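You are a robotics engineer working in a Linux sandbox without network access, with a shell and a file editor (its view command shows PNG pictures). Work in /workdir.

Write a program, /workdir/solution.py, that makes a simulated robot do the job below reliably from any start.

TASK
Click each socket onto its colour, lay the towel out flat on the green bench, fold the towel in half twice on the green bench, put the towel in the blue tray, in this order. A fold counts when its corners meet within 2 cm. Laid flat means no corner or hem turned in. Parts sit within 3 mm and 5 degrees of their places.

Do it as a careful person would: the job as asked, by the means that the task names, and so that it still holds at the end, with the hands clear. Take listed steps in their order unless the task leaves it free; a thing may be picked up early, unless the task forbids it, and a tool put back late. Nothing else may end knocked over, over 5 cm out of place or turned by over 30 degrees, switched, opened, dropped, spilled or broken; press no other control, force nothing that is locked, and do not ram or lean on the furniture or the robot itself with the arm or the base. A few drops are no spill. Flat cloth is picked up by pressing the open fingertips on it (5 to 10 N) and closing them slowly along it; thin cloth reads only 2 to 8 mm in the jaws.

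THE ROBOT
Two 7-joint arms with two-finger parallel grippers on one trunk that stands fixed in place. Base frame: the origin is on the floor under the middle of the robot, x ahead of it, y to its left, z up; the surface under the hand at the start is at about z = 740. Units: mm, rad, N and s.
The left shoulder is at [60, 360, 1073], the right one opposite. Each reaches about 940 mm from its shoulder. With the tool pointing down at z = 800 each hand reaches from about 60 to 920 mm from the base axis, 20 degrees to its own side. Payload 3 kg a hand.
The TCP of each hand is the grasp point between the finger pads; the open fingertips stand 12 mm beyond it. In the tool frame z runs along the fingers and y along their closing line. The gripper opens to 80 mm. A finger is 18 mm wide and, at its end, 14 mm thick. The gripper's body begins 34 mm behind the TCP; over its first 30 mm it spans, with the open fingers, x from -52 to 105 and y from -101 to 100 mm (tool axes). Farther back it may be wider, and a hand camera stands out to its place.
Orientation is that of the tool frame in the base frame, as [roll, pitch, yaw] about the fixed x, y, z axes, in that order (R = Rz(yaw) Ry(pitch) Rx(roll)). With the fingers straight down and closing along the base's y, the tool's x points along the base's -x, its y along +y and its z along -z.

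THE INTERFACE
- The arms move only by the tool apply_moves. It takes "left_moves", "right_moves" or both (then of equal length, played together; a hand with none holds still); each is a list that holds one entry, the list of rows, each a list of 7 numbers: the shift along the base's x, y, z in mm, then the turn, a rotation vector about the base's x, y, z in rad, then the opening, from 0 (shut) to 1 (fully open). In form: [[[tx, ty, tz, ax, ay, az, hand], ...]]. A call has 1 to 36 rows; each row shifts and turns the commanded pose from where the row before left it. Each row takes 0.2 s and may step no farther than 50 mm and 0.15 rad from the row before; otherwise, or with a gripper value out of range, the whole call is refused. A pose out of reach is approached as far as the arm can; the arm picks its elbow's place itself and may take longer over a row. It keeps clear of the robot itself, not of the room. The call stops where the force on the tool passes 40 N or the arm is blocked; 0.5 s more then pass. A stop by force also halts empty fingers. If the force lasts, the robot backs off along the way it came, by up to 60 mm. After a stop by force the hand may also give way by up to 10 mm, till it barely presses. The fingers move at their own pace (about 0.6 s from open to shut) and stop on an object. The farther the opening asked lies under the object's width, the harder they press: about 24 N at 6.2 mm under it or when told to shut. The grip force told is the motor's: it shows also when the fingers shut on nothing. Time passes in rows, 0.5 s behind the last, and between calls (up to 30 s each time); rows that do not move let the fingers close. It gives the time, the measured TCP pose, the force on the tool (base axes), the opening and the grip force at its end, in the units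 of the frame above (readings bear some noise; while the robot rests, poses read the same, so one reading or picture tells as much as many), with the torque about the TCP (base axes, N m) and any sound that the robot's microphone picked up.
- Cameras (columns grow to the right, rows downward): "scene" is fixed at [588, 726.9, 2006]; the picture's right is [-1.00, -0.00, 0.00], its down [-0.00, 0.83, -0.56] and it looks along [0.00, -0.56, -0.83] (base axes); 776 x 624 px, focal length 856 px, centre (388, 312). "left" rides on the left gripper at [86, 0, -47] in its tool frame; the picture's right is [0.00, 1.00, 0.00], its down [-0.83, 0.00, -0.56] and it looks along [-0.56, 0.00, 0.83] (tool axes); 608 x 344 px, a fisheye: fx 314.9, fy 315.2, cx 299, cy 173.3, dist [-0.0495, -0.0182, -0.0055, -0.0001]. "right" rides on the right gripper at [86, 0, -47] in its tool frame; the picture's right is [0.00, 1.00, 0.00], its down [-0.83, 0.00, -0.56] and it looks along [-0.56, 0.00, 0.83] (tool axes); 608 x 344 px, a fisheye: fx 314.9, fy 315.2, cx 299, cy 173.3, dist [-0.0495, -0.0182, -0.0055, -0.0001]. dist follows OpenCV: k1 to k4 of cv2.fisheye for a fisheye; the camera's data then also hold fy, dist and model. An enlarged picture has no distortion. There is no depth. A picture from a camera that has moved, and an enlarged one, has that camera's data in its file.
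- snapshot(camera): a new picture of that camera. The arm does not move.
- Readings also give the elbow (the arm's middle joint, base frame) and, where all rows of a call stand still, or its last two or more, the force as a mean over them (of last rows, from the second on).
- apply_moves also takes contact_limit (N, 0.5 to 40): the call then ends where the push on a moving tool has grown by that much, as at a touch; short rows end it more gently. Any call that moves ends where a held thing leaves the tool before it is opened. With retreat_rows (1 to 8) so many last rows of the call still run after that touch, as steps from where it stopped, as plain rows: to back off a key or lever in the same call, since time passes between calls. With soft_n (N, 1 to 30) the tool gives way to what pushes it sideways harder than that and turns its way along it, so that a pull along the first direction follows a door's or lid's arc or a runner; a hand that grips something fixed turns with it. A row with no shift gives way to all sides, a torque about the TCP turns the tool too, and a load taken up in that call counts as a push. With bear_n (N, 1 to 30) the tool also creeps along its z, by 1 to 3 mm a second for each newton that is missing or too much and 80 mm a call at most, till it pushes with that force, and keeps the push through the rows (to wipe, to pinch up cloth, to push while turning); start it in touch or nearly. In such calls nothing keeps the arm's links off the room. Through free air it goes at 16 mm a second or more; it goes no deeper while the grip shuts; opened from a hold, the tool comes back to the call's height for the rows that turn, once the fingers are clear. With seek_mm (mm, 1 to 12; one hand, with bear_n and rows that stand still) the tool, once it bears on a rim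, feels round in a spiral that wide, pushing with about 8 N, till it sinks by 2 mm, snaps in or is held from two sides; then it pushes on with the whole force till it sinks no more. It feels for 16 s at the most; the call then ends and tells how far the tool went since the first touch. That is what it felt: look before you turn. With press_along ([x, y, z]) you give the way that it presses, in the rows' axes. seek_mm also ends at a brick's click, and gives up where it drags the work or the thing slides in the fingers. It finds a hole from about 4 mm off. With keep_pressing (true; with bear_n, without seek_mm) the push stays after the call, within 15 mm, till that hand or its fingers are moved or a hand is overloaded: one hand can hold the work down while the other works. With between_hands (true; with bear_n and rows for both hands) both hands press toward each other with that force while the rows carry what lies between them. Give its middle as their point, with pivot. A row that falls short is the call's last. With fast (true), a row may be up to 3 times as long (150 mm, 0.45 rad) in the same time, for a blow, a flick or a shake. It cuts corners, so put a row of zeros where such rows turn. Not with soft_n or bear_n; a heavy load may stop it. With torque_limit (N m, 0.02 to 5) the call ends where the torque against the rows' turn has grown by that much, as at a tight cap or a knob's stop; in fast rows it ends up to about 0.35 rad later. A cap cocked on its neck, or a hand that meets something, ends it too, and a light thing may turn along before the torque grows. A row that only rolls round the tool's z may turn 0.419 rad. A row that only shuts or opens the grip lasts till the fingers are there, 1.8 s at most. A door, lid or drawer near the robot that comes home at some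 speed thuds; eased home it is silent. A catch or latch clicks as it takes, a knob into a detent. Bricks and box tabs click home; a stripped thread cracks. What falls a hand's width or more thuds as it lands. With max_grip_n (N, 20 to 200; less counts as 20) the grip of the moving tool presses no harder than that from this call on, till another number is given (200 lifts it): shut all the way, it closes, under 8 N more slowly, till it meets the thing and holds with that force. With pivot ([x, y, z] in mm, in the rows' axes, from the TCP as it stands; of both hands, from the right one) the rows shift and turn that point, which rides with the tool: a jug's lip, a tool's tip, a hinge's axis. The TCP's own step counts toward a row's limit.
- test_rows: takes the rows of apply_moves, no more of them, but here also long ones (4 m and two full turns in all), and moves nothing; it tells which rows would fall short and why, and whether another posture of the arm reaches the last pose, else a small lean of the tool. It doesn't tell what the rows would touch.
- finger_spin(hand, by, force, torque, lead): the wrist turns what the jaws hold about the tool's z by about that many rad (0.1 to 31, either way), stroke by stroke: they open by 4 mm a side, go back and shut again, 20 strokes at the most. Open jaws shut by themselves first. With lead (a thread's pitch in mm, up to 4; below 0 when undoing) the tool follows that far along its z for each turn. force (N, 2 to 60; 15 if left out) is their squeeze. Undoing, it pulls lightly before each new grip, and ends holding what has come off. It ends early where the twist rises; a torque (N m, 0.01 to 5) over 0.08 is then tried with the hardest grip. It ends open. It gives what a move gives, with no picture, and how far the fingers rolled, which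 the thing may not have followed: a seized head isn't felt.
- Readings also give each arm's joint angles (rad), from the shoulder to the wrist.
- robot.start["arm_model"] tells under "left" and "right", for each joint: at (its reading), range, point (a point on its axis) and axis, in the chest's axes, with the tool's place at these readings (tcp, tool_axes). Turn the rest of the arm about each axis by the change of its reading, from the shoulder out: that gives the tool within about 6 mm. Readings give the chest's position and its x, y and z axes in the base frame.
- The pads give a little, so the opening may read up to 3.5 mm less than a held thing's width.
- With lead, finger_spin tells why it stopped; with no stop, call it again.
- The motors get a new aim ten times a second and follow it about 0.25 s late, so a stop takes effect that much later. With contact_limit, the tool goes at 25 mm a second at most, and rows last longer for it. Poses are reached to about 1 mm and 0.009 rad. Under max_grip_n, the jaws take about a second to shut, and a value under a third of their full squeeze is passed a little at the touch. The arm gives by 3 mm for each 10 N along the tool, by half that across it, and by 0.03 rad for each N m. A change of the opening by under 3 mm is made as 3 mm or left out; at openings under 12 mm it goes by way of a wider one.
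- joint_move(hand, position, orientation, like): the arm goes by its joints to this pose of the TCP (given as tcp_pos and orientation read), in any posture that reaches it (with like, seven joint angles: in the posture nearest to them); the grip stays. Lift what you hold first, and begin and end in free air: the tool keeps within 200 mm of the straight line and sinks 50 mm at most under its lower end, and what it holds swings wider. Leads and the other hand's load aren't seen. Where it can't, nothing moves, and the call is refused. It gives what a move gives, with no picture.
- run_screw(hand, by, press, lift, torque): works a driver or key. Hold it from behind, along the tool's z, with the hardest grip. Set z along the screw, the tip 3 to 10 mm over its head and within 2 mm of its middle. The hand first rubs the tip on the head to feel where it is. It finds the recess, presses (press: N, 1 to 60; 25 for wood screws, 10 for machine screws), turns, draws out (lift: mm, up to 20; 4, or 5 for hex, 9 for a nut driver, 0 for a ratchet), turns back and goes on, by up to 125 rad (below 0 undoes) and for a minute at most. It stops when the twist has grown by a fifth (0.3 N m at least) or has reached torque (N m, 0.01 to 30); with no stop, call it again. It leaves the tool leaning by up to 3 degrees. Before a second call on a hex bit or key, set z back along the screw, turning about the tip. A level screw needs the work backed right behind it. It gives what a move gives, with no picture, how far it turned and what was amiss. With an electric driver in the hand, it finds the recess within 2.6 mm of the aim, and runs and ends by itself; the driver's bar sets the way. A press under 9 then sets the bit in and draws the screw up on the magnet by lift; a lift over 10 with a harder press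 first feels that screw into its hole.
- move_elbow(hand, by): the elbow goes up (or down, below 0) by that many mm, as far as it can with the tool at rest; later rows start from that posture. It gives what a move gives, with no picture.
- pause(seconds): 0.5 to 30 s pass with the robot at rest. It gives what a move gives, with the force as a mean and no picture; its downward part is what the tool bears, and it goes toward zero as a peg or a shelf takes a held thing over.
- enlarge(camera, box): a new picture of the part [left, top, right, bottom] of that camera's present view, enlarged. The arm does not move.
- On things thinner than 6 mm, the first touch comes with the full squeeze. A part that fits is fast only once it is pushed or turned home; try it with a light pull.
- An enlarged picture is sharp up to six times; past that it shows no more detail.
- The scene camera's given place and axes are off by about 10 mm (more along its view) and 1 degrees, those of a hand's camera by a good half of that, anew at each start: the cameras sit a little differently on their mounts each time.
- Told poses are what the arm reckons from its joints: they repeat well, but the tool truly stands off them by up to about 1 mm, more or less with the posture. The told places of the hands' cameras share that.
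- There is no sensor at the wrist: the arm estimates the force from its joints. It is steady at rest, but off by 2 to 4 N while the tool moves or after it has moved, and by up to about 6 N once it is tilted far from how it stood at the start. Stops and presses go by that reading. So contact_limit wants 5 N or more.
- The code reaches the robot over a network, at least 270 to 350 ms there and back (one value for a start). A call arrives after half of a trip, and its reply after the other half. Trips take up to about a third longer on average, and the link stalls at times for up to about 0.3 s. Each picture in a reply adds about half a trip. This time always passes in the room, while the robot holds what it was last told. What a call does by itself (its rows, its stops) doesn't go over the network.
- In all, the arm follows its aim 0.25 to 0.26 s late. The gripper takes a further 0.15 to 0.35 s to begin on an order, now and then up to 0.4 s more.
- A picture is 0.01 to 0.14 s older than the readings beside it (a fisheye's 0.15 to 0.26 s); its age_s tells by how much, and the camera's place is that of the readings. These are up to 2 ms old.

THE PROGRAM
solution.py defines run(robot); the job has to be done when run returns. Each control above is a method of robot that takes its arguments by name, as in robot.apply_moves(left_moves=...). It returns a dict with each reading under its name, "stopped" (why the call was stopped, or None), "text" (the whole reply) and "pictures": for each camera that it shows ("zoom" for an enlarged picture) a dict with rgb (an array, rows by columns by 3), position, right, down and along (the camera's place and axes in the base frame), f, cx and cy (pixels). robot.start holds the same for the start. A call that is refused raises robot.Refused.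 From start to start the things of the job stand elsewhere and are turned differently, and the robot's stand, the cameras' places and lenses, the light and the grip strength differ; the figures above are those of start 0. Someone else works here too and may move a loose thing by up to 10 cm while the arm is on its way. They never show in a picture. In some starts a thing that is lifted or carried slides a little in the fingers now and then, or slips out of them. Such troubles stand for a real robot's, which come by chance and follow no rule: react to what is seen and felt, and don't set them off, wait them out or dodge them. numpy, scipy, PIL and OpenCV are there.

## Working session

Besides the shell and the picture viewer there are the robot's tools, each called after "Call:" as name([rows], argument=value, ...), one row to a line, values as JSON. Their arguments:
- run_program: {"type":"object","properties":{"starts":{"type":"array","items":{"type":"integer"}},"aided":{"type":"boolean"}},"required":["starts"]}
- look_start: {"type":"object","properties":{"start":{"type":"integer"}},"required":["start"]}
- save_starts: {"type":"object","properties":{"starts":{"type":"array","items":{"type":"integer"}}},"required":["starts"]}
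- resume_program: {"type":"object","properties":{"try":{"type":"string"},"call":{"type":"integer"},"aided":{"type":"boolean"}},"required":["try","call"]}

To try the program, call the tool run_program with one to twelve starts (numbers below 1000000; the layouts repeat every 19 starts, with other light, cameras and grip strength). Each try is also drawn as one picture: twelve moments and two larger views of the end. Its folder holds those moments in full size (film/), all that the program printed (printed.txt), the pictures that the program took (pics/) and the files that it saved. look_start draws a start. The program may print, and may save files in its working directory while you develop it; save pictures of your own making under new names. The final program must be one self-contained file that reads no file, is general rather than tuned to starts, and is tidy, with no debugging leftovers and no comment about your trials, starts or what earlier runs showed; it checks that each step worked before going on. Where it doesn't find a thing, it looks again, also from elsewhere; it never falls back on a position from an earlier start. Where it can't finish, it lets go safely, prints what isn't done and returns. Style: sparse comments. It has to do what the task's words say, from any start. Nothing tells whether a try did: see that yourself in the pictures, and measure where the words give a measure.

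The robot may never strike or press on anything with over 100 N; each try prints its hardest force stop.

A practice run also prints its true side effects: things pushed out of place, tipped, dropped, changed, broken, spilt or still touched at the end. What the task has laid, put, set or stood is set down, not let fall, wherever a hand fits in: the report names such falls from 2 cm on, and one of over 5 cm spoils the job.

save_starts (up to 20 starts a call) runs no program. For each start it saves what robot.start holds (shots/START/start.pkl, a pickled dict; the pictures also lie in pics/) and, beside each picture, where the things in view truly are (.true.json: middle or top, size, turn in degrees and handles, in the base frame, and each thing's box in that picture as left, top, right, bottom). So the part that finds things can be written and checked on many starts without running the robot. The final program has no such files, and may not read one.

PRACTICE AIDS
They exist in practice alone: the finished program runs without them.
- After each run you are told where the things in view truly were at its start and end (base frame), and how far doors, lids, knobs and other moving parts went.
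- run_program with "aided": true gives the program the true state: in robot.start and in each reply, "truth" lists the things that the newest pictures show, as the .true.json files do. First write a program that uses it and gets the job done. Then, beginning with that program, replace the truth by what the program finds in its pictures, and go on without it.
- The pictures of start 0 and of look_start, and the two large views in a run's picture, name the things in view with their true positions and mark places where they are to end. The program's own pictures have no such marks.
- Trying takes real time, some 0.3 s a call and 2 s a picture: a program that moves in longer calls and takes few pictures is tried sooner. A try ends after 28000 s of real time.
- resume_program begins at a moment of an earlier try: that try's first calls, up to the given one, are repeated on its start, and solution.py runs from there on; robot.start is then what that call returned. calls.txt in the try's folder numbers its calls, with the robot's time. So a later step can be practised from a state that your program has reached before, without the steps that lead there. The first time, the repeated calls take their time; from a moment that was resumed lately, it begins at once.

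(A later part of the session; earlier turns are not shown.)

```bash
cd /workdir; cat src/80_towel_job.py
```

```text
# ---------------------------------------------------------------- spreading and folding the towel

TOUCH = BENCH + 14
HOVER = BENCH + 75
HANG = BENCH + 385
FOLD_HANG = BENCH + 205
HELD, HELD_DOUBLE = 0.8, 3.3
PINCH, INSET = 42, 15
ROUNDS = 30
FIRST_LAY, SECOND_LAY = way(np.radians(235)), way(np.radians(-50))


def arc_course(centre, lay):
    """Points and headings along which a hanging fold is laid down round a centre."""
    start = centre - 121 * lay
    return [(at(start, FOLD_HANG), heading(lay))] + [
        (at(start + 196 * lay * np.sin(t) ** 1.18, TOUCH + 13 + 157 * max(np.cos(t), 0) ** 1.18), heading(lay))
        for t in np.linspace(0, np.pi / 2, 11)]


def edge_course(start, lay):
    """The same for a fold that is first drawn in over the bench's edge, which keeps its ends from turning under."""
    low, turn = BENCH + 140, heading(lay)
    bend = [start + [115, 0] + 126 * np.array([np.sin(abs(a)), np.sign(a) * (1 - np.cos(a))]) for a in np.linspace(0, turn, 6)]
    return ([(at(start, FOLD_HANG), 0), (at(start, low), 0)]
            + [(at(xy, low - 15 * t), t * turn) for xy, t in zip(bend, np.linspace(0, 1, 6))]
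            + [(at(bend[-1] + 150 * lay, TOUCH + 13), turn)])


def lay_path(end, ahead, height=HANG):
    """The way along which the hanging towel is drawn down, so that its hem trails and it has no slack."""
    knee = at(end - 315 * ahead, height - 50)
    return [at(end - 425 * ahead, height), *np.linspace(knee, at(end, TOUCH + 13), 6)]


def ease(station):
    return {hand: eased(hand, *pose) for hand, pose in station.items()}


class TowelJob:
    """A station is a dict of (position, axes) for the hands at work."""

    def __init__(self, arms, rail, board):
        self.arms, self.tray = arms, Tray(arms)
        self.left_out = [rail.outline(10), board.outline(10)]
        self.left_limit = np.r_[rail.outline(), board.outline()][:, 1].min()
        sockets = [Socket(c, rail.seat(c), rail.up).hull(2) for c in range(8)]
        self.fixtures = np.concatenate(sockets + [np.linspace(rail.hull()[:4], rail.hull()[4:], 40).reshape(-1, 3),
                                                  board.rim(BOARD)])
        self.near_edge = 315.0
        self.tried = []
        self.chance = np.random.default_rng(0)

    @property
    def middle(self):
        return np.array([max(self.near_edge + 212, 540), self.left_limit - 262])

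    def run(self):
        self.make_room()
        for attempts_left in range(4, -1, -1):
            try:
                self.put_in_tray(self.fold_again(self.fold_once(self.lay_flat(afresh=attempts_left < 4))))
                return
            except Trouble as trouble:
                note("TROUBLE", trouble)
                self.let_go()
                if not attempts_left:
                    raise

    # -- looking

    def make_room(self):
        """Measures the bench, and slides the tray aside and square to it."""
        views = self.views_round(self.middle, 480)
        grid = Grid([100, self.left_limit - 480], [700, self.left_limit - 30], 2.0)
        maps = [view.flatten(grid, BENCH) for view in views]
        top = np.all([(np.maximum(bench_likeness(rgb), cloth_evidence(rgb)) > 0.4) | (free < 0.9) for rgb, free in maps], axis=0)
        self.near_edge = grid.xy[np.cumsum(top.mean(1) - 0.35).argmin(), 0, 0] + 2
        note("bench", self.near_edge, self.left_limit)
        self.clear_tray((520, self.left_limit - 520))

    def clear_tray(self, xy):
        self.arms.park("left")
        self.tray.find(xy)
        place = self.tray.place
        shift = np.array([self.middle[0] + 20, min(self.left_limit - 645, place.middle[1])]) - place.middle
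        if abs(shift[0]) > 60 or shift[1] < -15 or abs(place.angle) > 0.15:
            self.tray.slide(shift, -place.angle)

    def views_round(self, middle, radius):
        arms, views = self.arms, []
        for far in HANDS:
            goals = {}
            for hand in HANDS:
                p, axes = arms.viewpoint(hand, at(middle, BENCH), -SIDE[hand] * (2.36 if hand == far else 0.9), 0, 500)
                goals[hand] = [(at(arms.tcp(hand), max(arms.tcp(hand)[2], BENCH + 120)),), (p, axes, 80)]
            arms.move(goals)
            views += [arms.look(hand, at(middle, BENCH), radius) for hand in HANDS]
        for hand in HANDS:
            arms.straighten(hand)
        return views

    def survey(self):
        for shift, radius in (((0, 0), 350), ((0, -150), 520), ((60, 150), 520)):
            views = self.views_round(self.middle + shift, radius)
            if self.tray.has_strayed(views, Grid(self.middle - 240, self.middle + 240, 4.0)):
                note("STRAYED")
                self.clear_tray(self.tray.place.middle)
                views = self.views_round(self.middle + shift, radius)
            towel = Towel(views, self.middle + shift, self.left_out)
            note("STATE", towel.share, truth(self, towel), *([towel.lengths, towel.gaps, towel.astray, towel.curls] if towel.share > 0.05 else []))
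            if towel.share > 0.1:
                return towel
        raise Trouble("the towel was not found")

    # -- planning

    def possible(self, *stations, opening=50):
        """Whether the arms can take these stations, clear of each other and of the things about."""
        obstacles = np.r_[self.fixtures, self.tray.place.rim(RIM)] + 8 * UP
        for station in stations:
            for hand, (p, axes) in station.items():
                if (not in_reach(hand, p, axes) or wrist_angle(hand, p, lean_and_yaw(hand, p, axes)[3])[1] > 2.6
                        or p[2] < HOVER and min(clearance(p + 8 * UP, axes, o, obstacles) for o in (0, opening / 2, opening)) < 7):
                    return False
            if len(station) == 2 and arms_apart(station) < 25:
                return False
        return True

    def pressing(self, hand, xy, yaw, opening, pitch=0.0):
        """A pose with both fingertips on the cloth, leaning about their line if the arm needs it; or None."""
        poses = ((at(xy, TOUCH + 9 * abs(pitch + lean)), tool(yaw, pitch + lean)) for lean in (0, 0.12, -0.12, 0.25, -0.25))
        return next((pose for pose in poses if self.possible({hand: pose}, opening=opening)), None)

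    def within_bounds(self, corners, overhang=0.0):
        rim = np.linspace(corners, np.roll(corners, 1, 0), 12).reshape(-1, 2)
        return (corners[:, 0].min() > self.near_edge + 5 - overhang and corners[:, 1].max() < self.left_limit - 8
                and self.tray.place.outside(rim).min() > 5)

    # -- handling cloth

    def follow(self, *stations, step=45.0, **options):
        return self.arms.move({hand: [station[hand] for station in stations] for hand in stations[0]}, step, **options)

    def holding(self):
        return [hand for hand in HANDS if self.arms.opening[hand] < 1 and self.arms.width(hand) > HELD]

    def carry(self, *stations, step=25.0):
        for _ in range(3):
            stopped = self.follow(*map(ease, stations), step=step)
            if len(self.holding()) < len(stations[0]):
                raise Trouble("the towel slipped out of the fingers")
            misses = [max(norm(self.arms.tcp(hand) - p) for hand, (p, _) in station.items()) for station in stations]
            if stopped or misses[-1] < 25:
                break
            stations = stations[int(np.argmin(misses)):]
        if stopped or misses[-1] >= 25:
            raise Trouble("a hand did not get through with the towel")

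    def hover(self, station, opening):
        """Brings the hands over a station, each from its own side; a hand that is not needed keeps away."""
        arms, goals = self.arms, {}
        for hand in HANDS:
            here, side = arms.tcp(hand), SIDE[hand]
            p, axes = station.get(hand, (at((400, 560 * side), 0), tool()))
            wide = at((p[0], side * max(side * p[1], side * self.middle[1] + 200)), BENCH + (150 if hand in station else 330))
            if len(station) == 1 and hand in station and norm(here[:2] - p[:2]) < 400 and here[2] < BENCH + 200:
                wide = at((here + p) / 2, HOVER + 30)
            goals[hand] = [(at(here, max(here[2], HOVER + 30)),), (*eased(hand, wide, axes), opening),
                           eased(hand, at(p, HOVER) if hand in station else wide, axes)]
        arms.travel(goals)

    def touch(self, station, opening):
        self.arms.travel({hand: [(p + 12 * UP, axes, opening)] for hand, (p, axes) in station.items()}, step=25)
        self.arms.move({hand: (p + UP,) for hand, (p, _) in station.items()}, step=5, contact_limit=9)

    def withdraw(self, hands):
        arms = self.arms
        apart = 50 * unit(at(arms.tcp("left") - arms.tcp("right"), 0)) * (len(hands) == 2)
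        high = {hand: at(arms.tcp(hand), max(arms.tcp(hand)[2], HOVER + 15)) for hand in hands}
        arms.move({hand: [eased(hand, q, arms.pose(hand)[1]) for q in (p, p + SIDE[hand] * apart + 20 * UP)]
                   for hand, p in high.items()}, step=30)

    def pinch(self, station, opening, tries=3, least=HELD):
        """Presses the open fingertips on the cloth and closes them; a hand that gets too little tries wider."""
        arms = self.arms
        for more in range(tries):
            wide = opening + 8 * more
            if more:
                for hand in set(station) & set(self.holding()):
                    arms.grip([hand], np.arange(12, opening - 8, 8))
                arms.move({hand: [(at(p, TOUCH + 20),), (None, None, wide), ()] for hand, (p, _) in station.items()})
            self.touch(station, wide)
            arms.grip(station, [wide, *np.arange(wide, 0, -8), 0, 0, 0], bear_n=7 + more)
            self.tighten(station)
            note("pinched", [arms.width(hand) for hand in station])
            station = {hand: pose for hand, pose in station.items() if arms.width(hand) <= least}
            if not station:
                return
        raise Trouble("the fingers missed the towel")

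    def tighten(self, hands):
        """Fingers that close slowly on cloth may stop before they press; those are shut anew."""
        for openings, limit in (([0] * 4, 60), ([13, 0, 0], 200)):
            slack = [hand for hand in hands if self.arms.now[hand + "_grip_force"] < 12]
            if slack:
                self.arms.grip(slack, openings, max_grip_n=limit)

    def release(self, hands, ahead, stroke=False):
        """Opens the fingers and takes them up, out of the pleat's way; or first strokes a hem that lies back on top."""
        self.arms.grip(hands, [30])
        poses = {hand: self.arms.pose(hand) for hand in hands}
        shifts = [at(40 * ahead, -6)] if stroke else [at(12 * ahead, 12), at(25 * ahead, 45)]
        self.follow(*(ease({hand: (p + shift, axes) for hand, (p, axes) in poses.items()}) for shift in shifts), step=12)
        self.withdraw(hands)

    def let_go(self):
        """Gets the hands empty and clear after a mishap, laying down what they hold."""
        arms, hands = self.arms, self.holding()
        if len(hands) == 1 and arms.tcp(hands[0])[2] > HOVER:
            try:
                return self.lay_by_one(hands[0])
            except Trouble:
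                hands = self.holding()
        if hands:
            inward = max(self.middle[0] - min(arms.tcp(hand)[0] for hand in hands), 0)
            arms.move({hand: [(arms.tcp(hand) + [inward, 0, 30],), (at(arms.tcp(hand) + [inward, 0, 0], HOVER),)] for hand in hands})
            arms.move({hand: (at(arms.tcp(hand), TOUCH + 10),) for hand in hands}, step=5, contact_limit=9)
        arms.grip(HANDS, [40])
        self.withdraw(HANDS)

    # -- laying it flat

    def lay_flat(self, afresh=False):
        sweeps, shares, curl_allowed = 0, [0.0] * 2 * afresh, 12.0
        for _ in range(ROUNDS):
            towel = self.survey()
            shares.append(towel.share)
            square = towel.is_oblong(0, TOWEL + 2, TOWEL + 2, 13, 70) and towel.astray.max() < 12 and not afresh
            square = square and self.within_bounds(towel.corners) and np.abs(towel.middle - self.middle).max() < 40
            flaps = np.flatnonzero(towel.gaps > (14 if sweeps else 11))
            afresh = False
            try:
                if square and not len(flaps):
                    # The far right corner ends at the bottom, where the other layers hold it down.
                    if (np.roll(towel.curls, -towel.facing([-1, 0])) - [0, 0, 7, 0]).max() < curl_allowed:
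                        return towel
                    curl_allowed += 1.5
                if square and len(flaps) and sweeps < 2:
                    sweeps += 1
                    for k in flaps:
                        self.sweep(towel, k)
                elif towel.outline[:, 0].min() < self.near_edge + 12:
                    self.drag(towel, np.array([80.0, 0]))
                else:
                    tangled = len(shares) > 2 and max(shares[-3:]) < 0.6
                    sweeps, shares = 0, [] if tangled else shares
                    self.spread(towel, tangled)
            except Trouble as trouble:
                note("TROUBLE", trouble)
                self.let_go()
        raise Trouble("the towel would not lie flat")

    def abreast(self, x, z, span, axes):
        return {hand: (np.array([x, self.middle[1] + SIDE[hand] * span / 2, z]), axes[hand]) for hand in HANDS}

    def hem_grasps(self, hand, tip, run):
        """Poses that scoop up the hem beside a tip, each with the way out; a pinch would crease a corner for good."""
        xy, out = tip.beside(run)
        poses = (self.pressing(hand, xy - INSET * out, heading(out) + turn, PINCH + 8) for turn in (np.pi / 2, -np.pi / 2))
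        return [(*pose, out) for pose in poses if pose]

    def plan_spread(self, towel, tips, beside):
        """How to take two tips, one to a hand: the stations from the pinch till it hangs, and the way along x that its top faces away from."""
        line = tips["left"].xy - tips["right"].xy
        lay = 1 if (towel.middle - tips["right"].xy) @ across(line) > 0 else -1
        plans = []
        for grasps in product(*(self.hem_grasps(hand, tip, -lay * SIDE[hand] * beside) for hand, tip in tips.items())):
            middle, half = (grasps[0][0] + grasps[1][0]) / 2, (grasps[0][0] - grasps[1][0]) / 2
            swing, shrink = wrap(np.pi / 2 - heading(half)), max(norm(half) - 12, 105) / norm(half) - 1
            stations, strains = [{} for _ in range(7)], []
            for hand, (p, axes, out) in zip(HANDS, grasps):
                yaw = lean_and_yaw(hand, p, axes)[3]
                turn = swing + np.clip(wrap(heading([lay, 0]) - heading(out) - swing), -1.2, 1.2)
                final, strain = wrist_angle(hand, self.middle + [0, 150 * SIDE[hand]], yaw + turn)
                strains.append(strain + abs(final - yaw - turn))
                for station, t in zip(stations, np.linspace(0, 1, 7)):
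                    station[hand] = (at(middle + t * (at(self.middle, 0) - middle), TOUCH + (HANG - TOUCH) * np.sqrt(t))
                                     + SIDE[hand] * (1 + t * shrink) * rot(t * swing * UP) @ half, tool(yaw + t * turn))
                stations[0][hand] = (p, axes)
            if max(strains) < 2.4 and self.possible(stations[0], *map(ease, stations[1:]), opening=PINCH):
                plans.append((max(strains), stations))
        return plans and (min(plans, key=lambda plan: plan[0])[1], lay)

    def spread(self, towel, tangled):
        """Takes the towel by what seem to be neighbouring corners, or else by one tip, and lays it down afresh."""
        tips = towel.tips()
        in_vain = [xy for share, xy in self.tried[-10:] if abs(share - towel.share) < 0.04]
        worth = {tip: np.sqrt(tip.crisp) + 0.15 * self.chance.random() - 0.35 * sum(norm(tip.xy - xy) < 50 for xy in in_vain)
                 for tip in tips}

        def merit(pair):
            line = pair[0].xy - pair[1].xy
            length = norm(line)
            return worth[pair[0]] + worth[pair[1]] + (length / 350 if length < TOWEL + 18 else 0) + 0.15 * line[1] / length

        pairs = [pair for pair in permutations(tips, 2) if norm(pair[0].xy - pair[1].xy) > 170 and (pair[0].xy - pair[1].xy)[1] > -90]
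        pairs = sorted(pairs, key=merit, reverse=True)[:0 if tangled else 6]
        nearly_flat = towel.share > 0.85 and towel.is_oblong(0, TOWEL, TOWEL, 60, 60)
        if nearly_flat and (towel.share > 0.96 or len(in_vain) < 4):
            near = towel.facing([-1, 0])
            pairs.insert(0, (towel.corner_tip(near), towel.corner_tip(near + 1)))
        for pair in pairs:
            plan = self.plan_spread(towel, dict(zip(HANDS, pair)), 70 if nearly_flat else 42)
            if plan:
                note("## spread", plan[1], [(t.xy, t.crisp, label(self, t)) for t in pair])
                self.tried += [(towel.share, tip.xy) for tip in pair]
                return self.lay_by_two(*plan)
        for tip in sorted(tips, key=worth.get, reverse=True):
            for hand, run in product(sorted(HANDS, key=lambda h: -SIDE[h] * tip.xy[1]), (42, -42)):
                for p, axes, _ in self.hem_grasps(hand, tip, run):
                    note("## by one", hand, tip.xy, tip.crisp, label(self, tip))
                    self.tried.append((towel.share, tip.xy))
                    self.hover({hand: (p, axes)}, PINCH)
                    self.pinch({hand: (p, axes)}, PINCH)
                    return self.lay_by_one(hand)
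        self.drag(towel, self.middle - towel.middle)

    def lay_by_two(self, stations, lay):
        """Lifts the towel by two places, pulls it taut and draws it onto the bench.

        If it seems to hang by one hem, it is drawn in over the bench's edge, which keeps the other from turning under.
        """
        arms = self.arms
        self.hover(stations[0], PINCH)
        self.pinch(stations[0], PINCH, tries=2)
        self.carry({hand: (p + 30 * UP, axes) for hand, (p, axes) in stations[0].items()}, *stations[1:], step=40)
        axes = {hand: pose[1] for hand, pose in stations[-1].items()}
        taut = self.follow(self.abreast(self.middle[0], HANG, 400, axes), step=4, contact_limit=5)
        span = norm(arms.tcp("left") - arms.tcp("right")) - (12 if taut else 0)
        note("taut", span, [arms.width(hand) for hand in HANDS])
        ahead = np.array([1.0 if span < 335 else lay, 0])
        if span < 335:
            start, end = self.near_edge - 32, self.middle[0] + 170
            path = [(start, HANG), *np.linspace((start, HANG - 100), (end, TOUCH + 13), 7)]
        else:
            path = [p[::2] for p in lay_path(self.middle + 165 * ahead, ahead)]
        self.carry(*(self.abreast(x, z, span, axes) for x, z in path))
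        self.release(HANDS, ahead, stroke=ahead[0] != lay)

    def lay_by_one(self, hand):
        arms = self.arms
        arms.park(other_hand(hand))
        for ahead in map(way, SIDE[hand] * np.radians([127, 145, 165, 20])):
            down = [{hand: (p, tool())} for p in lay_path(self.middle + 235 * ahead, ahead, HANG + 70)]
            if self.possible(*map(ease, down)):
                break
        here, axes = arms.pose(hand)
        self.carry({hand: (at(here, max(here[2], BENCH + 300)), tool(lean_and_yaw(hand, here, axes)[3]))}, *down, step=35)
        self.release([hand], ahead)

    def drag(self, towel, shift):
        """Presses on the towel, well forward on the line that its rear end is to follow, and slides it."""
        ahead = unit(shift)
        rear = towel.outline[towel.outline @ ahead < (towel.outline @ ahead).min() + 10].mean(0)
        spots = towel.grid.xy[cv2.erode(np.uint8(towel.mask), disc(14)) > 0][::97]
        for xy in spots[np.argsort(2 * np.abs((spots - rear) @ across(ahead)) - np.minimum((spots - rear) @ ahead, 300))]:
            for hand, turn in product(sorted(HANDS, key=lambda h: -SIDE[h] * xy[1]), (0, np.pi)):
                end = self.pressing(hand, xy + shift, heading(shift) + turn, 30)
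                station = end and {hand: (at(xy, end[0][2]), end[1])}
                if end and self.possible(station, opening=30):
                    note("## drag", hand, xy, shift)
                    self.hover(station, 30)
                    self.touch(station, 30)
                    count = int(norm(shift) / 10) + 1
                    self.arms.play({hand: [[*share * shift, 0, 0, 0, 0, 30 / 80] for share in [0, 0] + [1 / count] * count]}, bear_n=5)
                    return self.withdraw([hand])
        raise Trouble("the towel is out of reach")

    def sweep(self, towel, k):
        """Strokes a corner outward with one hand while the other holds the towel down."""
        arms, corner = self.arms, towel.corners[k]
        out = unit(towel.normals[k] + towel.normals[k - 1])
        for hand, turn, aside in product(sorted(HANDS, key=lambda h: -SIDE[h] * out[1]), (0, np.pi), (0, 1, 2)):
            other = other_hand(hand)
            start, end = (self.pressing(hand, corner - inside * out, heading(out) + turn, 10) for inside in (2 * towel.gaps[k] + 25, 8))
            spot = towel.middle - 40 * out + [0, 60 * aside * SIDE[other]]
            anchor = self.pressing(other, spot, 0, 10)
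            if start and end and anchor and self.possible({hand: (start[0], end[1]), other: anchor}, {hand: end, other: anchor}, opening=10):
                break
        else:
            return
        note("## sweep", hand, corner, towel.gaps[k])
        station = {hand: (at(start[0], end[0][2]), end[1]), other: anchor}
        self.hover(station, 0)
        self.touch(station, 0)
        arms.grip([other], [0] * 3, bear_n=10, keep_pressing=True)
        arms.grip([hand], [0] * 2, bear_n=3)
        z = arms.tcp(hand)[2] + 2
        arms.move({hand: [(at(arms.tcp(hand), z),), (at(end[0], z),)]}, step=6)
        arms.grip([hand], [0] * 6, bear_n=8)
        self.withdraw(HANDS)

    # -- folding

    def fold_stations(self, station, facing, course):
        """The stations that lift the cloth by its middle line, so that the halves hang together, and take it along a course.

        The half that looks toward facing comes to lie beneath, with the fold ahead.
        """
        if None in station.values():
            raise Trouble("the towel lies out of reach")
        middle = sum(p for p, _ in station.values())[:2] / 2
        course = [(p, wrap(angle - heading(facing))) for p, angle in course]
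        swing = [(at(middle + t * (course[0][0][:2] - middle), FOLD_HANG), t * course[0][1]) for t in np.linspace(0, 1, 8)]
        stations = [{hand: (point + rot(turn * UP) @ at(p[:2] - middle + 2 * unit(p[:2] - middle), 0), rot(turn * UP) @ axes)
                     for hand, (p, axes) in station.items()} for point, turn in swing + course[1:]]
        if not self.possible(station, *map(ease, stations[::2] + stations[-1:])):
            raise Trouble("the towel lies where it cannot be folded")
        return stations

    def reach_unmoved(self, towel, station, opening):
        """Brings the hands over a station; tells whether the towel still lies there as it did."""
        self.hover(station, opening)
        if all(towel.still_at(self.arms.look(hand, at(p, CLOTH), 60), p[:2]) for hand, (p, _) in station.items()):
            return True
        note("MOVED")
        self.withdraw(station)
        return False

    def on_hem(self, hand, towel, side, inside, lean=0.0):
        """A pose that pinches a pleat square to a side, at its middle."""
        out = towel.normals[side % 4]
        return self.pressing(hand, towel.on_side(side) - inside * out, heading(-out), 60, -lean)

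    def fold_once(self, towel):
        for _ in range(3):
            near = towel.facing([-1, 0])
            station = {hand: self.on_hem(hand, towel, near - SIDE[hand], 11) for hand in HANDS}
            stations = self.fold_stations(station, towel.normals[near], arc_course(self.middle + [10, 0], FIRST_LAY))
            note("## fold 1")
            if self.reach_unmoved(towel, station, 52):
                self.pinch(station, 52)
                self.carry(*stations[:8])
                self.carry(*stations[8:], step=20)
                self.release(HANDS, FIRST_LAY)
                strip = self.survey()
                if not strip.is_oblong(strip.facing(FIRST_LAY), TOWEL + 1, TOWEL / 2, 13, 13):
                    raise Trouble("the first fold is not neat")
                return strip
            towel = self.survey()
        raise Trouble("the towel does not lie still")

    def fold_again(self, strip):
        arms = self.arms
        for _ in range(3):
            spine = strip.facing(FIRST_LAY)
            station = {"left": self.on_hem("left", strip, spine + 2, 8, 0.25), "right": self.on_hem("right", strip, spine, 13, 0.06)}
            course = edge_course(np.array([self.near_edge - 45, self.middle[1] + 137]), SECOND_LAY)
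            stations = self.fold_stations(station, strip.normals[(spine + 1) % 4], course)
            stroke = dict(station, left=self.on_hem("left", strip, spine + 2, 14) or station["left"])
            note("## fold 2")
            if self.reach_unmoved(strip, stroke, 52):
                # Stroking the upper hem back bares the lower one, so that the fingers get both.
                self.touch(stroke, 52)
                arms.play({"left": [[*c * strip.normals[spine], 0, 0, 0, 0, 52 / 80] for c in (0, 0, 3, 3, 3, 0)]}, bear_n=5)
                arms.rise("left", TOUCH + 14)
                self.pinch(station, 52, least=HELD_DOUBLE)
                self.carry(*stations[:9])
                note("hangs", [arms.width(hand) for hand in HANDS], arms.look("scene", at(course[1][0], 800), 200).name, truth(self))
                self.carry(*stations[9:], step=20)
                self.release(HANDS, SECOND_LAY)
                packet = self.survey()
                if not packet.is_oblong(0, TOWEL / 2, TOWEL / 2, 15, 14):
                    raise Trouble("the second fold is not neat")
                return packet
            strip = self.survey()
        raise Trouble("the towel does not lie still")

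    # -- into the tray

    def scoop(self, p, axes, out):
        """Takes hold of the fold: the inner finger stays put and pins the layers while the outer one sweeps them up to it."""
        arms = self.arms
        for opening in (40, 50):
            self.touch({"right": (p - (opening - 40) / 4 * at(out, 0), axes)}, opening)
            gaps = np.r_[[opening] * 3, np.arange(opening - 4, 8, -4), [0] * 4]
            creep = np.r_[0, 0, -np.diff(np.maximum(gaps, 6))[:-1]] / 2
            arms.play({"right": [[*-c * out, 0, 0, 0, 0, gap / 80] for c, gap in zip(creep, gaps)]}, bear_n=8)
            self.tighten(["right"])
            note("spine", arms.width("right"))
            if arms.width("right") > HELD_DOUBLE:
                return
            arms.grip(["right"], [14])
            arms.rise("right", TOUCH + 30)
        raise Trouble("the fingers did not get all layers")

    def put_in_tray(self, packet):
        """Takes the folded towel by its fold and tows it over the rim, so that it stays flat."""
        arms, tray = self.arms, self.tray
        arms.park("left")
        tray.find(tray.place.middle)
        k = packet.facing(SECOND_LAY)
        out = packet.normals[k]
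        station = {"right": (at(packet.on_side(k) - 15 * out, TOUCH), rot(at(0.04 * across(out), 0)) @ tool(heading(out) + np.pi / 2))}
        note("## tow")
        if not self.reach_unmoved(packet, station, 40):
            raise Trouble("the towel was moved")
        self.scoop(*station["right"], out)
        into = min(np.r_[tray.place.axes.T, -tray.place.axes.T], key=lambda axis: axis[1])
        p = arms.tcp("right")
        tail, stations = p[:2] - 100 * out, []
        for q in [p + 12 * UP] + [at(tray.place.middle + along * into, TOUCH + height)
                                  for along, height in ((-260, 25), (-170, 60), (-60, 60), (40, 40), (66, 14))]:
            for r in np.linspace(p, q, int(norm(q - p) / 20) + 2)[1:]:
                tail = r[:2] + 100 * unit(tail - r[:2])
                stations.append({"right": (r, tool(heading(r[:2] - tail) + np.pi / 2))})
            p = q
        self.carry(*stations)
        arms.grip(["right"], [30])
        arms.rise("right", BENCH + 120)
        self.check_in_tray()

    def check_in_tray(self):
        middle = self.tray.place.middle
        packet = Towel([self.tray.overlook(middle, yaw, -0.2, 240) for yaw in (0.3, 2.4)], middle, z=CLOTH + 5)
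        note("IN TRAY", packet.share, truth(self, packet), *([packet.lengths, packet.gaps, packet.astray, self.tray.place.outside(packet.outline).max()] if packet.share > 0.05 else []))
        if packet.share < 0.2 or self.tray.place.outside(packet.outline).max() > 0 or not packet.is_oblong(0, TOWEL / 2, TOWEL / 2, 20, 18):
            raise Trouble("the towel does not lie neatly in the tray")

    def return_tray(self):
        if self.tray.place:
            self.arms.park("left")
            self.tray.find(self.tray.place.middle)
            self.tray.slide(-self.tray.moved, -self.tray.turned)
```

```bash
cd /workdir; cat src/70_cloth.py src/75_tray.py; cat dev/xt.py dev/x20.py dev/hooks.py; cat dev/x11.py dev/x17.py
```

```text
# ---------------------------------------------------------------- seeing the towel

CLOTH = BENCH + 1.5
TOWEL = 372.0


def cloth_evidence(rgb):
    """Positive on the red towel, negative on the green bench and the blue tray."""
    r, g, b = np.moveaxis(rgb, -1, 0)
    red = np.clip((r - np.maximum(g, b)) / (r + g + 12) / 0.08, -1, 1)
    return np.where(red > 0, red * ramp((g - b) / (np.abs(r - b) + 6), 0.45, 0.3), red)


def largest_part(mask):
    outlines = cv2.findContours(np.uint8(mask), cv2.RETR_EXTERNAL, cv2.CHAIN_APPROX_NONE)[0]
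    return max(outlines, key=cv2.contourArea)[:, 0] if outlines else np.zeros((1, 2), np.int32)


def even_outline(points):
    """A closed outline, anticlockwise and smoothed, with a point to each mm."""
    points = gaussian_filter1d(points, 1.5, axis=0, mode="wrap")
    if cv2.contourArea(np.float32(points), True) < 0:
        points = points[::-1]
    points = np.r_[points, points[:1]]
    run = np.r_[0, np.cumsum(np.linalg.norm(np.diff(points, axis=0), axis=1))]
    return np.column_stack([np.interp(np.arange(0, run[-1] + 1e-9), run, points[:, k]) for k in (0, 1)])


class Tip:
    """A place where the towel sticks out; crisp is the chance that it is one of the towel's own corners."""

    def __init__(self, outline, k, crisp):
        self.outline, self.xy, self.crisp = np.roll(outline, -k, 0), outline[k], crisp

    def beside(self, run):
        """The outline's point so far anticlockwise from the tip, and the way out of the towel there."""
        return self.outline[run], -across(unit(self.outline[run + 14] - self.outline[run - 14]))


class Towel:
    """The towel's footprint: what all views agree that it covers."""

    def __init__(self, views, middle, left_out=(), z=CLOTH):
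        self.grid = grid = Grid(middle - 400, middle + 400, 1.0)
        self.maps = [view.flatten(grid, z) for view in views]
        self.evidence = np.array([np.where(free > 0.9, cloth_evidence(rgb), 0) for rgb, free in self.maps])
        covered = (self.evidence > 0.5).any(0) & ~(self.evidence < 0).any(0)
        for outline in left_out:
            covered &= ~grid.paint(outline)
        self.outline = even_outline(grid.place(largest_part(cv2.morphologyEx(np.uint8(covered), cv2.MORPH_OPEN, disc(1)))))
        self.mask = grid.paint(self.outline)
        self.share = self.mask.sum() / TOWEL ** 2
        self.middle = grid.xy[self.mask].mean(0)
        if self.share > 0.05:
            self.fit_sides()
            self.measure_lift()

    def measure_lift(self):
        """How far the views differ: along the outline, little at a flat hem; at the corners, as a rough height in mm."""
        disputed = self.grid.xy[(self.evidence > 0.3).any(0) & (self.evidence < -0.3).any(0)]
        self.curls = (np.linalg.norm(self.corners[:, None] - disputed, axis=2) < 35).sum(1) / 40
        along = unit(np.roll(self.outline, -4, 0) - np.roll(self.outline, 4, 0))
        beyond = self.outline[:, None] - across(along.T).T[:, None] * np.arange(0.5, 14)[:, None]
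        column, row = np.moveaxis(np.clip(np.round(self.grid.pixel(beyond)).astype(int), 0, len(self.mask) - 1), -1, 0)
        self.lift = np.sort((self.evidence[:, row, column] > 0).sum(2), axis=0)[-2]

    def fit_sides(self):
        """Fits four straight sides; side k runs anticlockwise from corner k to the next."""
        middle, size, degrees = cv2.minAreaRect(np.float32(self.outline))
        rough = Rectangle(middle, np.radians(degrees), np.array(size) / 2).outline()
        ways = unit(np.roll(rough, -1, 0) - rough)
        self.nearest = np.array([(self.outline - c) @ across(w) for c, w in zip(rough, ways)]).argmin(0)
        lines = []
        for k in range(4):
            points = self.outline[self.nearest == k]
            points = points if len(points) > 20 else np.linspace(rough[k], rough[(k + 1) % 4], 9)
            vx, vy, x, y = cv2.fitLine(np.float32(points), cv2.DIST_L1, 0, 0.01, 0.01).ravel()
            along = np.array([vx, vy]) * np.sign(ways[k] @ [vx, vy])
            lines.append((-across(along), np.array([x, y])) if along @ ways[k] > 0.9 else (-across(ways[k]), rough[k]))
        self.normals = np.array([normal for normal, _ in lines], float)
        offsets = np.array([normal @ point for normal, point in lines])
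        self.corners = np.array([np.linalg.solve(self.normals[[k - 1, k]], offsets[[k - 1, k]]) for k in range(4)])
        self.lengths = np.linalg.norm(np.roll(self.corners, -1, 0) - self.corners, axis=1)
        self.gaps = np.linalg.norm(self.corners[:, None] - self.outline, axis=2).min(1)
        astray = np.abs(self.outline @ self.normals.T - offsets).min(1)
        astray *= np.linalg.norm(self.corners[:, None] - self.outline, axis=2).min(0) > 45
        self.astray = np.array([astray[self.nearest == k].max(initial=0) for k in range(4)])

    def facing(self, direction):
        """The side that looks most nearly this way."""
        return int((self.normals @ direction).argmax())

    def on_side(self, k):
        """The outline's point at the middle of a side."""
        k %= 4
        aim = (self.corners[k] + self.corners[(k + 1) % 4]) / 2
        near = self.outline[np.argsort(np.linalg.norm(self.outline - aim, axis=1))[:25]]
        return aim + self.normals[k] * np.median((near - aim) @ self.normals[k])

    def is_oblong(self, k, length, breadth, slack, gap):
        """Whether it is a clean rectangle whose side k has this length."""
        return (np.abs(np.roll(self.lengths, -k) - [length, breadth] * 2).max() < slack
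                and max(self.gaps.max(), self.astray.max()) < gap)

    def corner_tip(self, k):
        return Tip(self.outline, int(np.linalg.norm(self.outline - self.corners[k % 4], axis=1).argmin()), 1.0)

    def tips(self):
        def angles(reach):
            ahead, behind = (np.roll(self.outline, n, 0) - self.outline for n in (-reach, reach))
            return (np.arctan2(behind[:, 1], behind[:, 0]) - np.arctan2(ahead[:, 1], ahead[:, 0])) % (2 * np.pi)

        close, angle, wide = angles(8), angles(22), angles(45)
        found = []
        for k in np.flatnonzero((angle == minimum_filter1d(angle, 41, mode="wrap")) & (angle < 2.6)):
            lift = max(self.lift.take(k + side * np.arange(6, 41), mode="wrap").mean() for side in (-1, 1))
            odds = 3.8 - 2.8 * max(close[k] - 1.9, 0) - 1.1 * abs(wide[k] - 1.6) - 1.6 * np.log1p(lift)
            found.append(Tip(self.outline, k, 1 / (1 + np.exp(-odds))))
        return found

    def still_at(self, view, xy):
        """Whether a new picture shows the outline round a place as it was."""
        rgb, free = view.flatten(self.grid, CLOTH)
        seen = (free > 0.9) & (np.linalg.norm(self.grid.xy - xy, axis=2) < 50)
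        evidence = cloth_evidence(rgb[seen])
        return np.where(self.mask[seen], evidence < -0.3, evidence > 0.3).sum() < 0.1 * seen.sum() + 50


# ---------------------------------------------------------------- the tray

TRAY = np.array([130.0, 130.0])
RIM = BENCH + 30


class Tray:
    """The tray, which the right hand slides aside for the towel's sake and later back."""

    def __init__(self, arms):
        self.arms = arms
        self.place = None
        self.moved, self.turned = np.zeros(2), 0.0

    def overlook(self, xy, yaw=0.9, pitch=0.4, radius=520):
        arms = self.arms
        p, axes = arms.viewpoint("right", at(xy, BENCH), yaw, pitch, 430)
        arms.move({"right": [(at(arms.tcp("right"), max(arms.tcp("right")[2], BENCH + 150)),), (p, axes, 80)]})
        return arms.look("right", at(xy, BENCH), radius)

    def find(self, xy):
        for shift in ((0, 0), (0, -200), (200, 0), (0, 300)):
            spot = np.array(xy) + shift
            for _ in range(3):
                view = self.overlook(spot)
                grid = Grid(spot - 420, spot + 420, 3.0)
                rgb, free = view.flatten(grid, RIM)
                place, score = grid.find_rectangle((likeness(rgb, 5) - bench_likeness(rgb)) * free, TRAY,
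                                                   np.radians(np.arange(-45, 45, 1.0)))
                note("tray", place.middle, place.angle * 57.3, score)
                if score < 0.22:
                    break
                if norm(place.middle - spot) < 90 and score > 0.35:
                    self.place = place
                    return view
                spot = place.middle
        raise Trouble("the tray was not found")

    def has_strayed(self, views, grid):
        """Whether the pictures show much of the tray's blue away from its place."""
        maps = [view.flatten(grid, BENCH + 5) for view in views]
        blue = sum(likeness(rgb, 5) * free for rgb, free in maps) / (sum(free for _, free in maps) + 0.3)
        return ((blue > 0.6) & (self.place.outside(grid.xy) > 20)).sum() * grid.cell ** 2 > 3000

    def slide(self, shift, turn):
        """Slides it, then looks how far it went; tries again if that is not near enough."""
        arms = self.arms
        goal = self.moved + shift, self.turned + turn
        for _ in range(4):
            shift, turn, before = goal[0] - self.moved, goal[1] - self.turned, self.place
            if norm(shift) < 15 and abs(turn) < 0.12:
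                return
            try:
                held = self.pull(shift, turn)
            except Trouble as trouble:
                note("TROUBLE", trouble)
                held = False
            arms.grip(["right"], [26])
            arms.rise("right", RIM + 100)
            self.find(before.middle + held * shift)
            arms.straighten("right")
            if held:
                self.moved = self.moved + self.place.middle - before.middle
                self.turned += turn + wrap(4 * (self.place.angle - before.angle - turn)) / 4
        raise Trouble("the tray could not be slid into place")

    def pull(self, shift, turn):
        """Takes the tray by a wall and pulls it along; tells whether the wall was in the fingers."""
        arms, place = self.arms, self.place
        paths = []
        for normal, side in product(np.r_[place.axes.T, -place.axes.T], (1, -1)):
            arm, yaw = at(normal * (TRAY[0] - 2), 0), heading(normal) + side * np.pi / 2
            paths.append([(at(place.middle + t * shift, RIM - 6) + rot(t * t * turn * UP) @ arm, tool(yaw + t * t * turn))
                          for t in np.linspace(0, 1, 6)])
        path = min(paths, key=lambda path: max(abs(skeleton("right", *pose)[1] - 500) / 50
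                                               + wrist_angle("right", pose[0], lean_and_yaw("right", *pose)[3])[1] for pose in path))
        p, axes = path[0]
        arms.go("right", (p + 120 * UP, axes, 26), (p + 30 * UP,))
        if arms.move({"right": (p,)}, step=5, contact_limit=9):
            return False
        arms.grip(["right"], [0] * 3)
        note("wall", arms.width("right"))
        if arms.width("right") < 0.8:
            return False
        arms.move({"right": [(p + UP, axes) for p, axes in path[1:]]}, step=15)
        return True
def towel_truth(job):
    t=[t for t in (job.arms.robot.truth or []) if t['name']=='towel']
    return t[0] if t else None
def truth(job,towel=None):
    t=towel_truth(job)
    if not t: return ''
    C=np.array(t['own_corners']); D=np.linalg.norm(C[:,None]-C,axis=2)
    return 'open %.2f z %s d %s'%(t['lies_open'],(C[:,2]-740).astype(int).tolist(),[int(D[i,j]) for i,j in ((0,1),(1,2),(2,3),(3,0),(0,2),(1,3))])
def label(job,tip):
    t=towel_truth(job)
    if not t: return ''
    d=np.linalg.norm(np.array(t['own_corners'])[:,:2]-tip.xy,axis=1); return '%d:%d'%(d.argmin(),d.min())
STYLES=((15,15,1.571,40),(13,13,-0.785,44))
def STYLE(job,towel):
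    return STYLES[int(job.variant%2)] if towel.share>0.45 else STYLES[1]
_srun=SocketJob.run
def _srun2(self):
    try: _srun(self); note('SOCKETS done',self.arms.now['clock'])
    except Trouble as e: note('SOCKETS FAILED',e); print('SOCKETS FAILED',e); self.use(self.main_hand)
SocketJob.run=_srun2
_frun=run
def run(robot):
    _frun(robot); t=[t for t in (robot.truth or []) if t['name']=='towel']


# ======== development hooks
import pickle as _pk, time as _time, traceback as _tb
_LOG = open('log.txt', 'w'); _N = [0, 0]; _T0 = _time.time()
def _fmt(x):
    if isinstance(x, np.ndarray): return str(np.round(x.astype(float), 2 if np.abs(x).max(initial=0) < 4 else 1).tolist()).replace(' ', '')
    if isinstance(x, (float, np.floating)): return '%.2f' % x
    if isinstance(x, (list, tuple)): return '(' + ' '.join(_fmt(y) for y in x) + ')'
    return str(x)
def note(*a): print(*[_fmt(x) for x in a], file=_LOG, flush=True)
class _Spy:
    def __init__(s, r): s._r = r; s.start = r.start; s.Refused = r.Refused; s.truth = r.start.get('truth'); s.pic = None
    def __getattr__(s, name):
        def call(**kw):
            out = getattr(s._r, name)(**kw); _N[0] += 1
            if out.get('truth'): s.truth = out['truth']
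            if name == 'enlarge': s.pic = out['pictures']['zoom']
            elif name == 'test_rows': note('  #%d test' % _N[0], out['text'][:260].replace('\n', ' '))
            else:
                hs = [h for h in HANDS if h + '_moves' in kw or kw.get('hand') == h] or HANDS
                note('  #%d t=%.0f' % (_N[0], out['clock']), name if name != 'apply_moves' else len(kw[hs[0] + '_moves'][0]), {k: v for k, v in kw.items() if 'moves' not in k} or '',
                     *[(h[0], np.array(out[h + '_tcp_pos']), np.round(out[h + '_wrist_force']).astype(int).tolist(), out[h + '_gripper_width'], round(out[h + '_grip_force'])) for h in hs],
                     (out['stopped'] or '')[:150], out.get('heard', '') or '',
                     *['| ' + l[:220] for l in out['text'].split('\n') if l.strip() and not l.startswith(('clock', 'left_', 'right_', 'chest', 'left joints', 'right joints', 'stopped', 'heard', 'truth'))][:3])
            return out
        return call
_look = Arms.look
def _look2(self, camera, point, radius):
    import sys
    v = _look(self, camera, point, radius); _N[1] += 1; v.name = 'v%03d_%s' % (_N[1], sys._getframe(1).f_code.co_name.strip('<>'))
    pic = dict(self.robot.pic); pic['rgb'] = cv2.imencode('.png', pic['rgb'])[1]
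    _pk.dump(dict(pic=pic, camera=camera, mount=self.mounts[camera].copy(), free=np.packbits(v.free > 0.5), truth=self.robot.truth,
                  now={k: x for k, x in self.now.items() if k not in ('pictures', 'arm_model')}), open(v.name + '.pkl', 'wb'))
    note('  #%d %s %s' % (_N[0], v.name, camera))
    return v
Arms.look = _look2
_run = run
def run(robot):
    try: _run(_Spy(robot))
    except Exception: note(_tb.format_exc()); print(_tb.format_exc()[-400:])
    note('real time', _time.time() - _T0)
def run(robot):
    arms=Arms(robot); sj=SocketJob(arms); sj.find_rail(); sj.calibrate()
    job=TowelJob(arms,sj.rail,sj.board)
    job.make_room()
    for n in range(2):
        try:
            job.put_in_tray(job.fold_again(job.fold_once(job.lay_flat(n>0)))); break
        except Trouble as e:
            note('TROUBLE',e); print(e); job.let_go()
            if 'lie flat' in str(e) or 'not found' in str(e): break
    job.return_tray(); arms.park(*HANDS); arms.look('scene',at(job.tray.place.middle,BENCH),250); note('END',truth(job))
V={}
def variant(robot):
    x=robot.start['left_tcp_pos'][0]
    return int(np.argmin(np.abs(np.array([525.1,548.8,600.0,515.8,547.0,481.9,546.2,505.0,601.6,465.9,564.9,470.9])-x)))
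def peek(job,hand,xy,out,name=''):
    arms=job.arms
    p,axes=arms.viewpoint(hand,at(xy,745),0.0,0.25,190); arms.move({hand:[(at(arms.tcp(hand),max(arms.tcp(hand)[2],840)),),(*eased(hand,p,axes),80)]})
    arms.look(hand,at(xy,745),70)
class X(TowelJob):
    def lay_by_two(self, stations, lay):
        arms = self.arms; L=V['L']
        self.hover(stations[0], PINCH)
        self.pinch(stations[0], PINCH, tries=2)
        span0=norm(arms.tcp("left") - arms.tcp("right"))
        self.carry({hand: (p + 30 * UP, axes) for hand, (p, axes) in stations[0].items()}, *stations[1:], step=40)
        axes = {hand: pose[1] for hand, pose in stations[-1].items()}
        if L==5 and V.get('flat'): span=span0-4
        else:
            taut = self.follow(self.abreast(self.middle[0], HANG, 400, axes), step=4, contact_limit=5)
            span = norm(arms.tcp("left") - arms.tcp("right")) - (12 if taut else 0)
        note("taut", span, span0, [arms.width(hand) for hand in HANDS])
        ahead=np.array([1.0,0]); start, end = self.near_edge - 32, self.middle[0] + 170
        if L in (3,5):
            path=[(start,HANG),(start,HANG-100),(end-85,BENCH+160),(end-50,BENCH+95),(end-22,BENCH+45)]
            self.carry(*(self.abreast(x, z, span, axes) for x, z in path))
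            arms.look('scene',at(self.middle+[150,0],760),220)
            arms.grip(HANDS,[30])
            self.follow(*(ease(self.abreast(x,z,span,axes)) for x,z in ((end-10,TOUCH+12),(end+40,TOUCH+7))),step=12)
            self.withdraw(HANDS)
        elif L==4:
            end-=45
            path=[(start,HANG),*np.linspace((start,HANG-100),(end,BENCH+42),7)]
            sts=[self.abreast(x,z,span,{h:rot([0,r,0])@axes[h] for h in HANDS}) for (x,z),r in zip(path,np.r_[0,np.linspace(0,0.55,7)])]
            self.carry(*sts); note('rolled',[arms.pose(h)[1][:,2] for h in HANDS])
            arms.look('scene',at(self.middle+[150,0],760),220)
            arms.grip(HANDS,[30])
            self.follow(*(ease(self.abreast(x,z,span,axes)) for x,z in ((end+25,BENCH+45),(end+45,BENCH+80))),step=12)
            self.withdraw(HANDS)
        else:
            path = [(start, HANG), *np.linspace((start, HANG - 100), (end, TOUCH + 13), 7)]
            self.carry(*(self.abreast(x, z, span, axes) for x, z in path))
            arms.look('scene',at(self.middle+[150,0],760),220)
            self.release(HANDS, ahead, stroke=ahead[0] != lay)
    def scoop(self, station, outs, opening):
        arms=self.arms
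        self.touch(station, opening)
        gaps = np.r_[[opening] * 3, np.arange(opening-4, 8, -4), [0] * 4]
        creep = np.r_[0, 0, -np.diff(np.maximum(gaps, 6))[:-1]] / 2
        arms.play({h: [[*-c * outs[h], 0, 0, 0, 0, gap / 80] for c, gap in zip(creep, gaps)] for h in station}, bear_n=8)
        arms.grip(station, [0] * 2)
        note('pinched scoop',[arms.width(h) for h in station])
    def fold_again(self, strip):
        arms=self.arms; P=V['P']; spine = strip.facing(FIRST_LAY); station={}; outs={}
        for hand, side, inside, lean in (("left", spine + 2, 7, 0.12), ("right", spine, 13, 0.06)):
            out = outs[hand] = strip.normals[side % 4]
            if hand=='left' and P==1: inside,lean=5,0.45
            if hand=='left' and P==3: inside,lean=14,0.0
            if hand=='right' and P==2: inside,lean=15,0.3
            station[hand] = self.pressing(hand, strip.on_side(side) - inside * out, heading(-out), 60, -lean)
            if P==4 or P==2 and hand=='left':
                yaw=min((wrist_angle(hand,strip.middle,heading(out)+f) for f in (np.pi/2,-np.pi/2)),key=lambda w:w[1])[0]
                station[hand]=(at(strip.on_side(side)-(8 if hand=='left' else 10)*out,TOUCH), rot(at(0.03 * across(out), 0)) @ tool(yaw))
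        note("## fold 2",P,arms_apart(station))
        facing,lay,centre=strip.normals[(spine + 1) % 4], SECOND_LAY, self.middle + [-40, 40]
        self.hover(station, 32 if P in (2,4) else 52)
        if P==0:
            self.touch(station,52); arms.grip(station,[52,*np.arange(52,0,-8),0,0,0],bear_n=14); arms.grip(station,[0]*2)
        elif P==1: self.pinch(station,52)
        elif P==2:
            self.touch(station,32); self.scoop({'left':station['left']},outs,32); self.pinch({'right':station['right']},52)
        elif P==4: self.scoop(station,outs,32)
        elif P==3:
            self.touch(station,52); arms.play({'left':[[*-c*outs['left'],0,0,0,0,52/80] for c in (0,0,3,3,3,0)]},bear_n=5)
            p,axes=station['left']; side=spine+2; out=outs['left']
            station['left']=self.pressing('left', strip.on_side(side) - 8 * out, heading(-out), 60, -0.25)
            arms.move({'left':(at(arms.tcp('left'),TOUCH+14),)}); arms.look('left',p,50)
            self.pinch(station,52)
        note('pinched',[arms.width(h) for h in HANDS])
        for hand in HANDS: station[hand]=(arms.tcp(hand),station[hand][1])
        turn = wrap(heading(lay) - heading(facing))
        middle = sum(p for p, _ in station.values())[:2] / 2
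        more={h:(10 if P==4 or P==2 and h=='left' else 2) for h in HANDS}
        arm = {hand: at(p[:2] - middle + more[hand] * unit(p[:2] - middle), 8*(more[hand]>2)) for hand, (p, _) in station.items()}
        drop = TOWEL / 2 - 4; D=V['D']
        def held(p, share):
            return {hand: (p + rot(share * turn * UP) @ arm[hand], rot(share * turn * UP) @ axes) for hand, (_, axes) in station.items()}
        start = centre - (121+D) * lay
        swing = [held(at(middle + t * (start - middle), BENCH + drop + 23), t) for t in np.linspace(0, 1, 9)]
        down = [held(p, 1) for p in fold_path(start, (196+D) * lay, drop)]
        note('possible',self.possible(*map(ease, swing[::2] + down[-1:])))
        self.carry(*swing)
        note("hangs", [arms.width(hand) for hand in HANDS], arms.look("scene", at(start, 850), 200).name, truth(self))
        self.carry(*down, step=20)
        self.release(HANDS, lay)
        return self.survey()
def run(robot):
    global BESIDE
    k=variant(robot); V.update(L=k%6,P=[0,1,2,3,2,0,2,3,0,1,3,1][k],D=70); note('VARIANT',k,V); BESIDE={1:14,2:70}.get(V['L'],42)
    arms=Arms(robot); sj=SocketJob(arms); sj.find_rail(); sj.calibrate()
    job=X(arms,sj.rail,sj.board); job.make_room()
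    T=job.survey()
    for n in range(2):
        try: job.spread(T,False)
        except Trouble as e: note('TROUBLE',e); job.let_go()
        T=job.survey(); V['flat']=T.share>0.95
        if V['flat']:
            k=T.facing([1,0])
            for hand,c in (('right',k),('left',(k+1)%4)): arms.park(*(h for h in HANDS if h!=hand)); peek(job,hand,T.corners[c]+[-30,-30*SIDE[hand]],None)
    if not (T.is_oblong(0,374,374,16,16)): T=job.lay_flat()
    try:
        S=job.fold_once(T); job.fold_again(S)
    except Trouble as e: note('TROUBLE',e); job.let_go()
```

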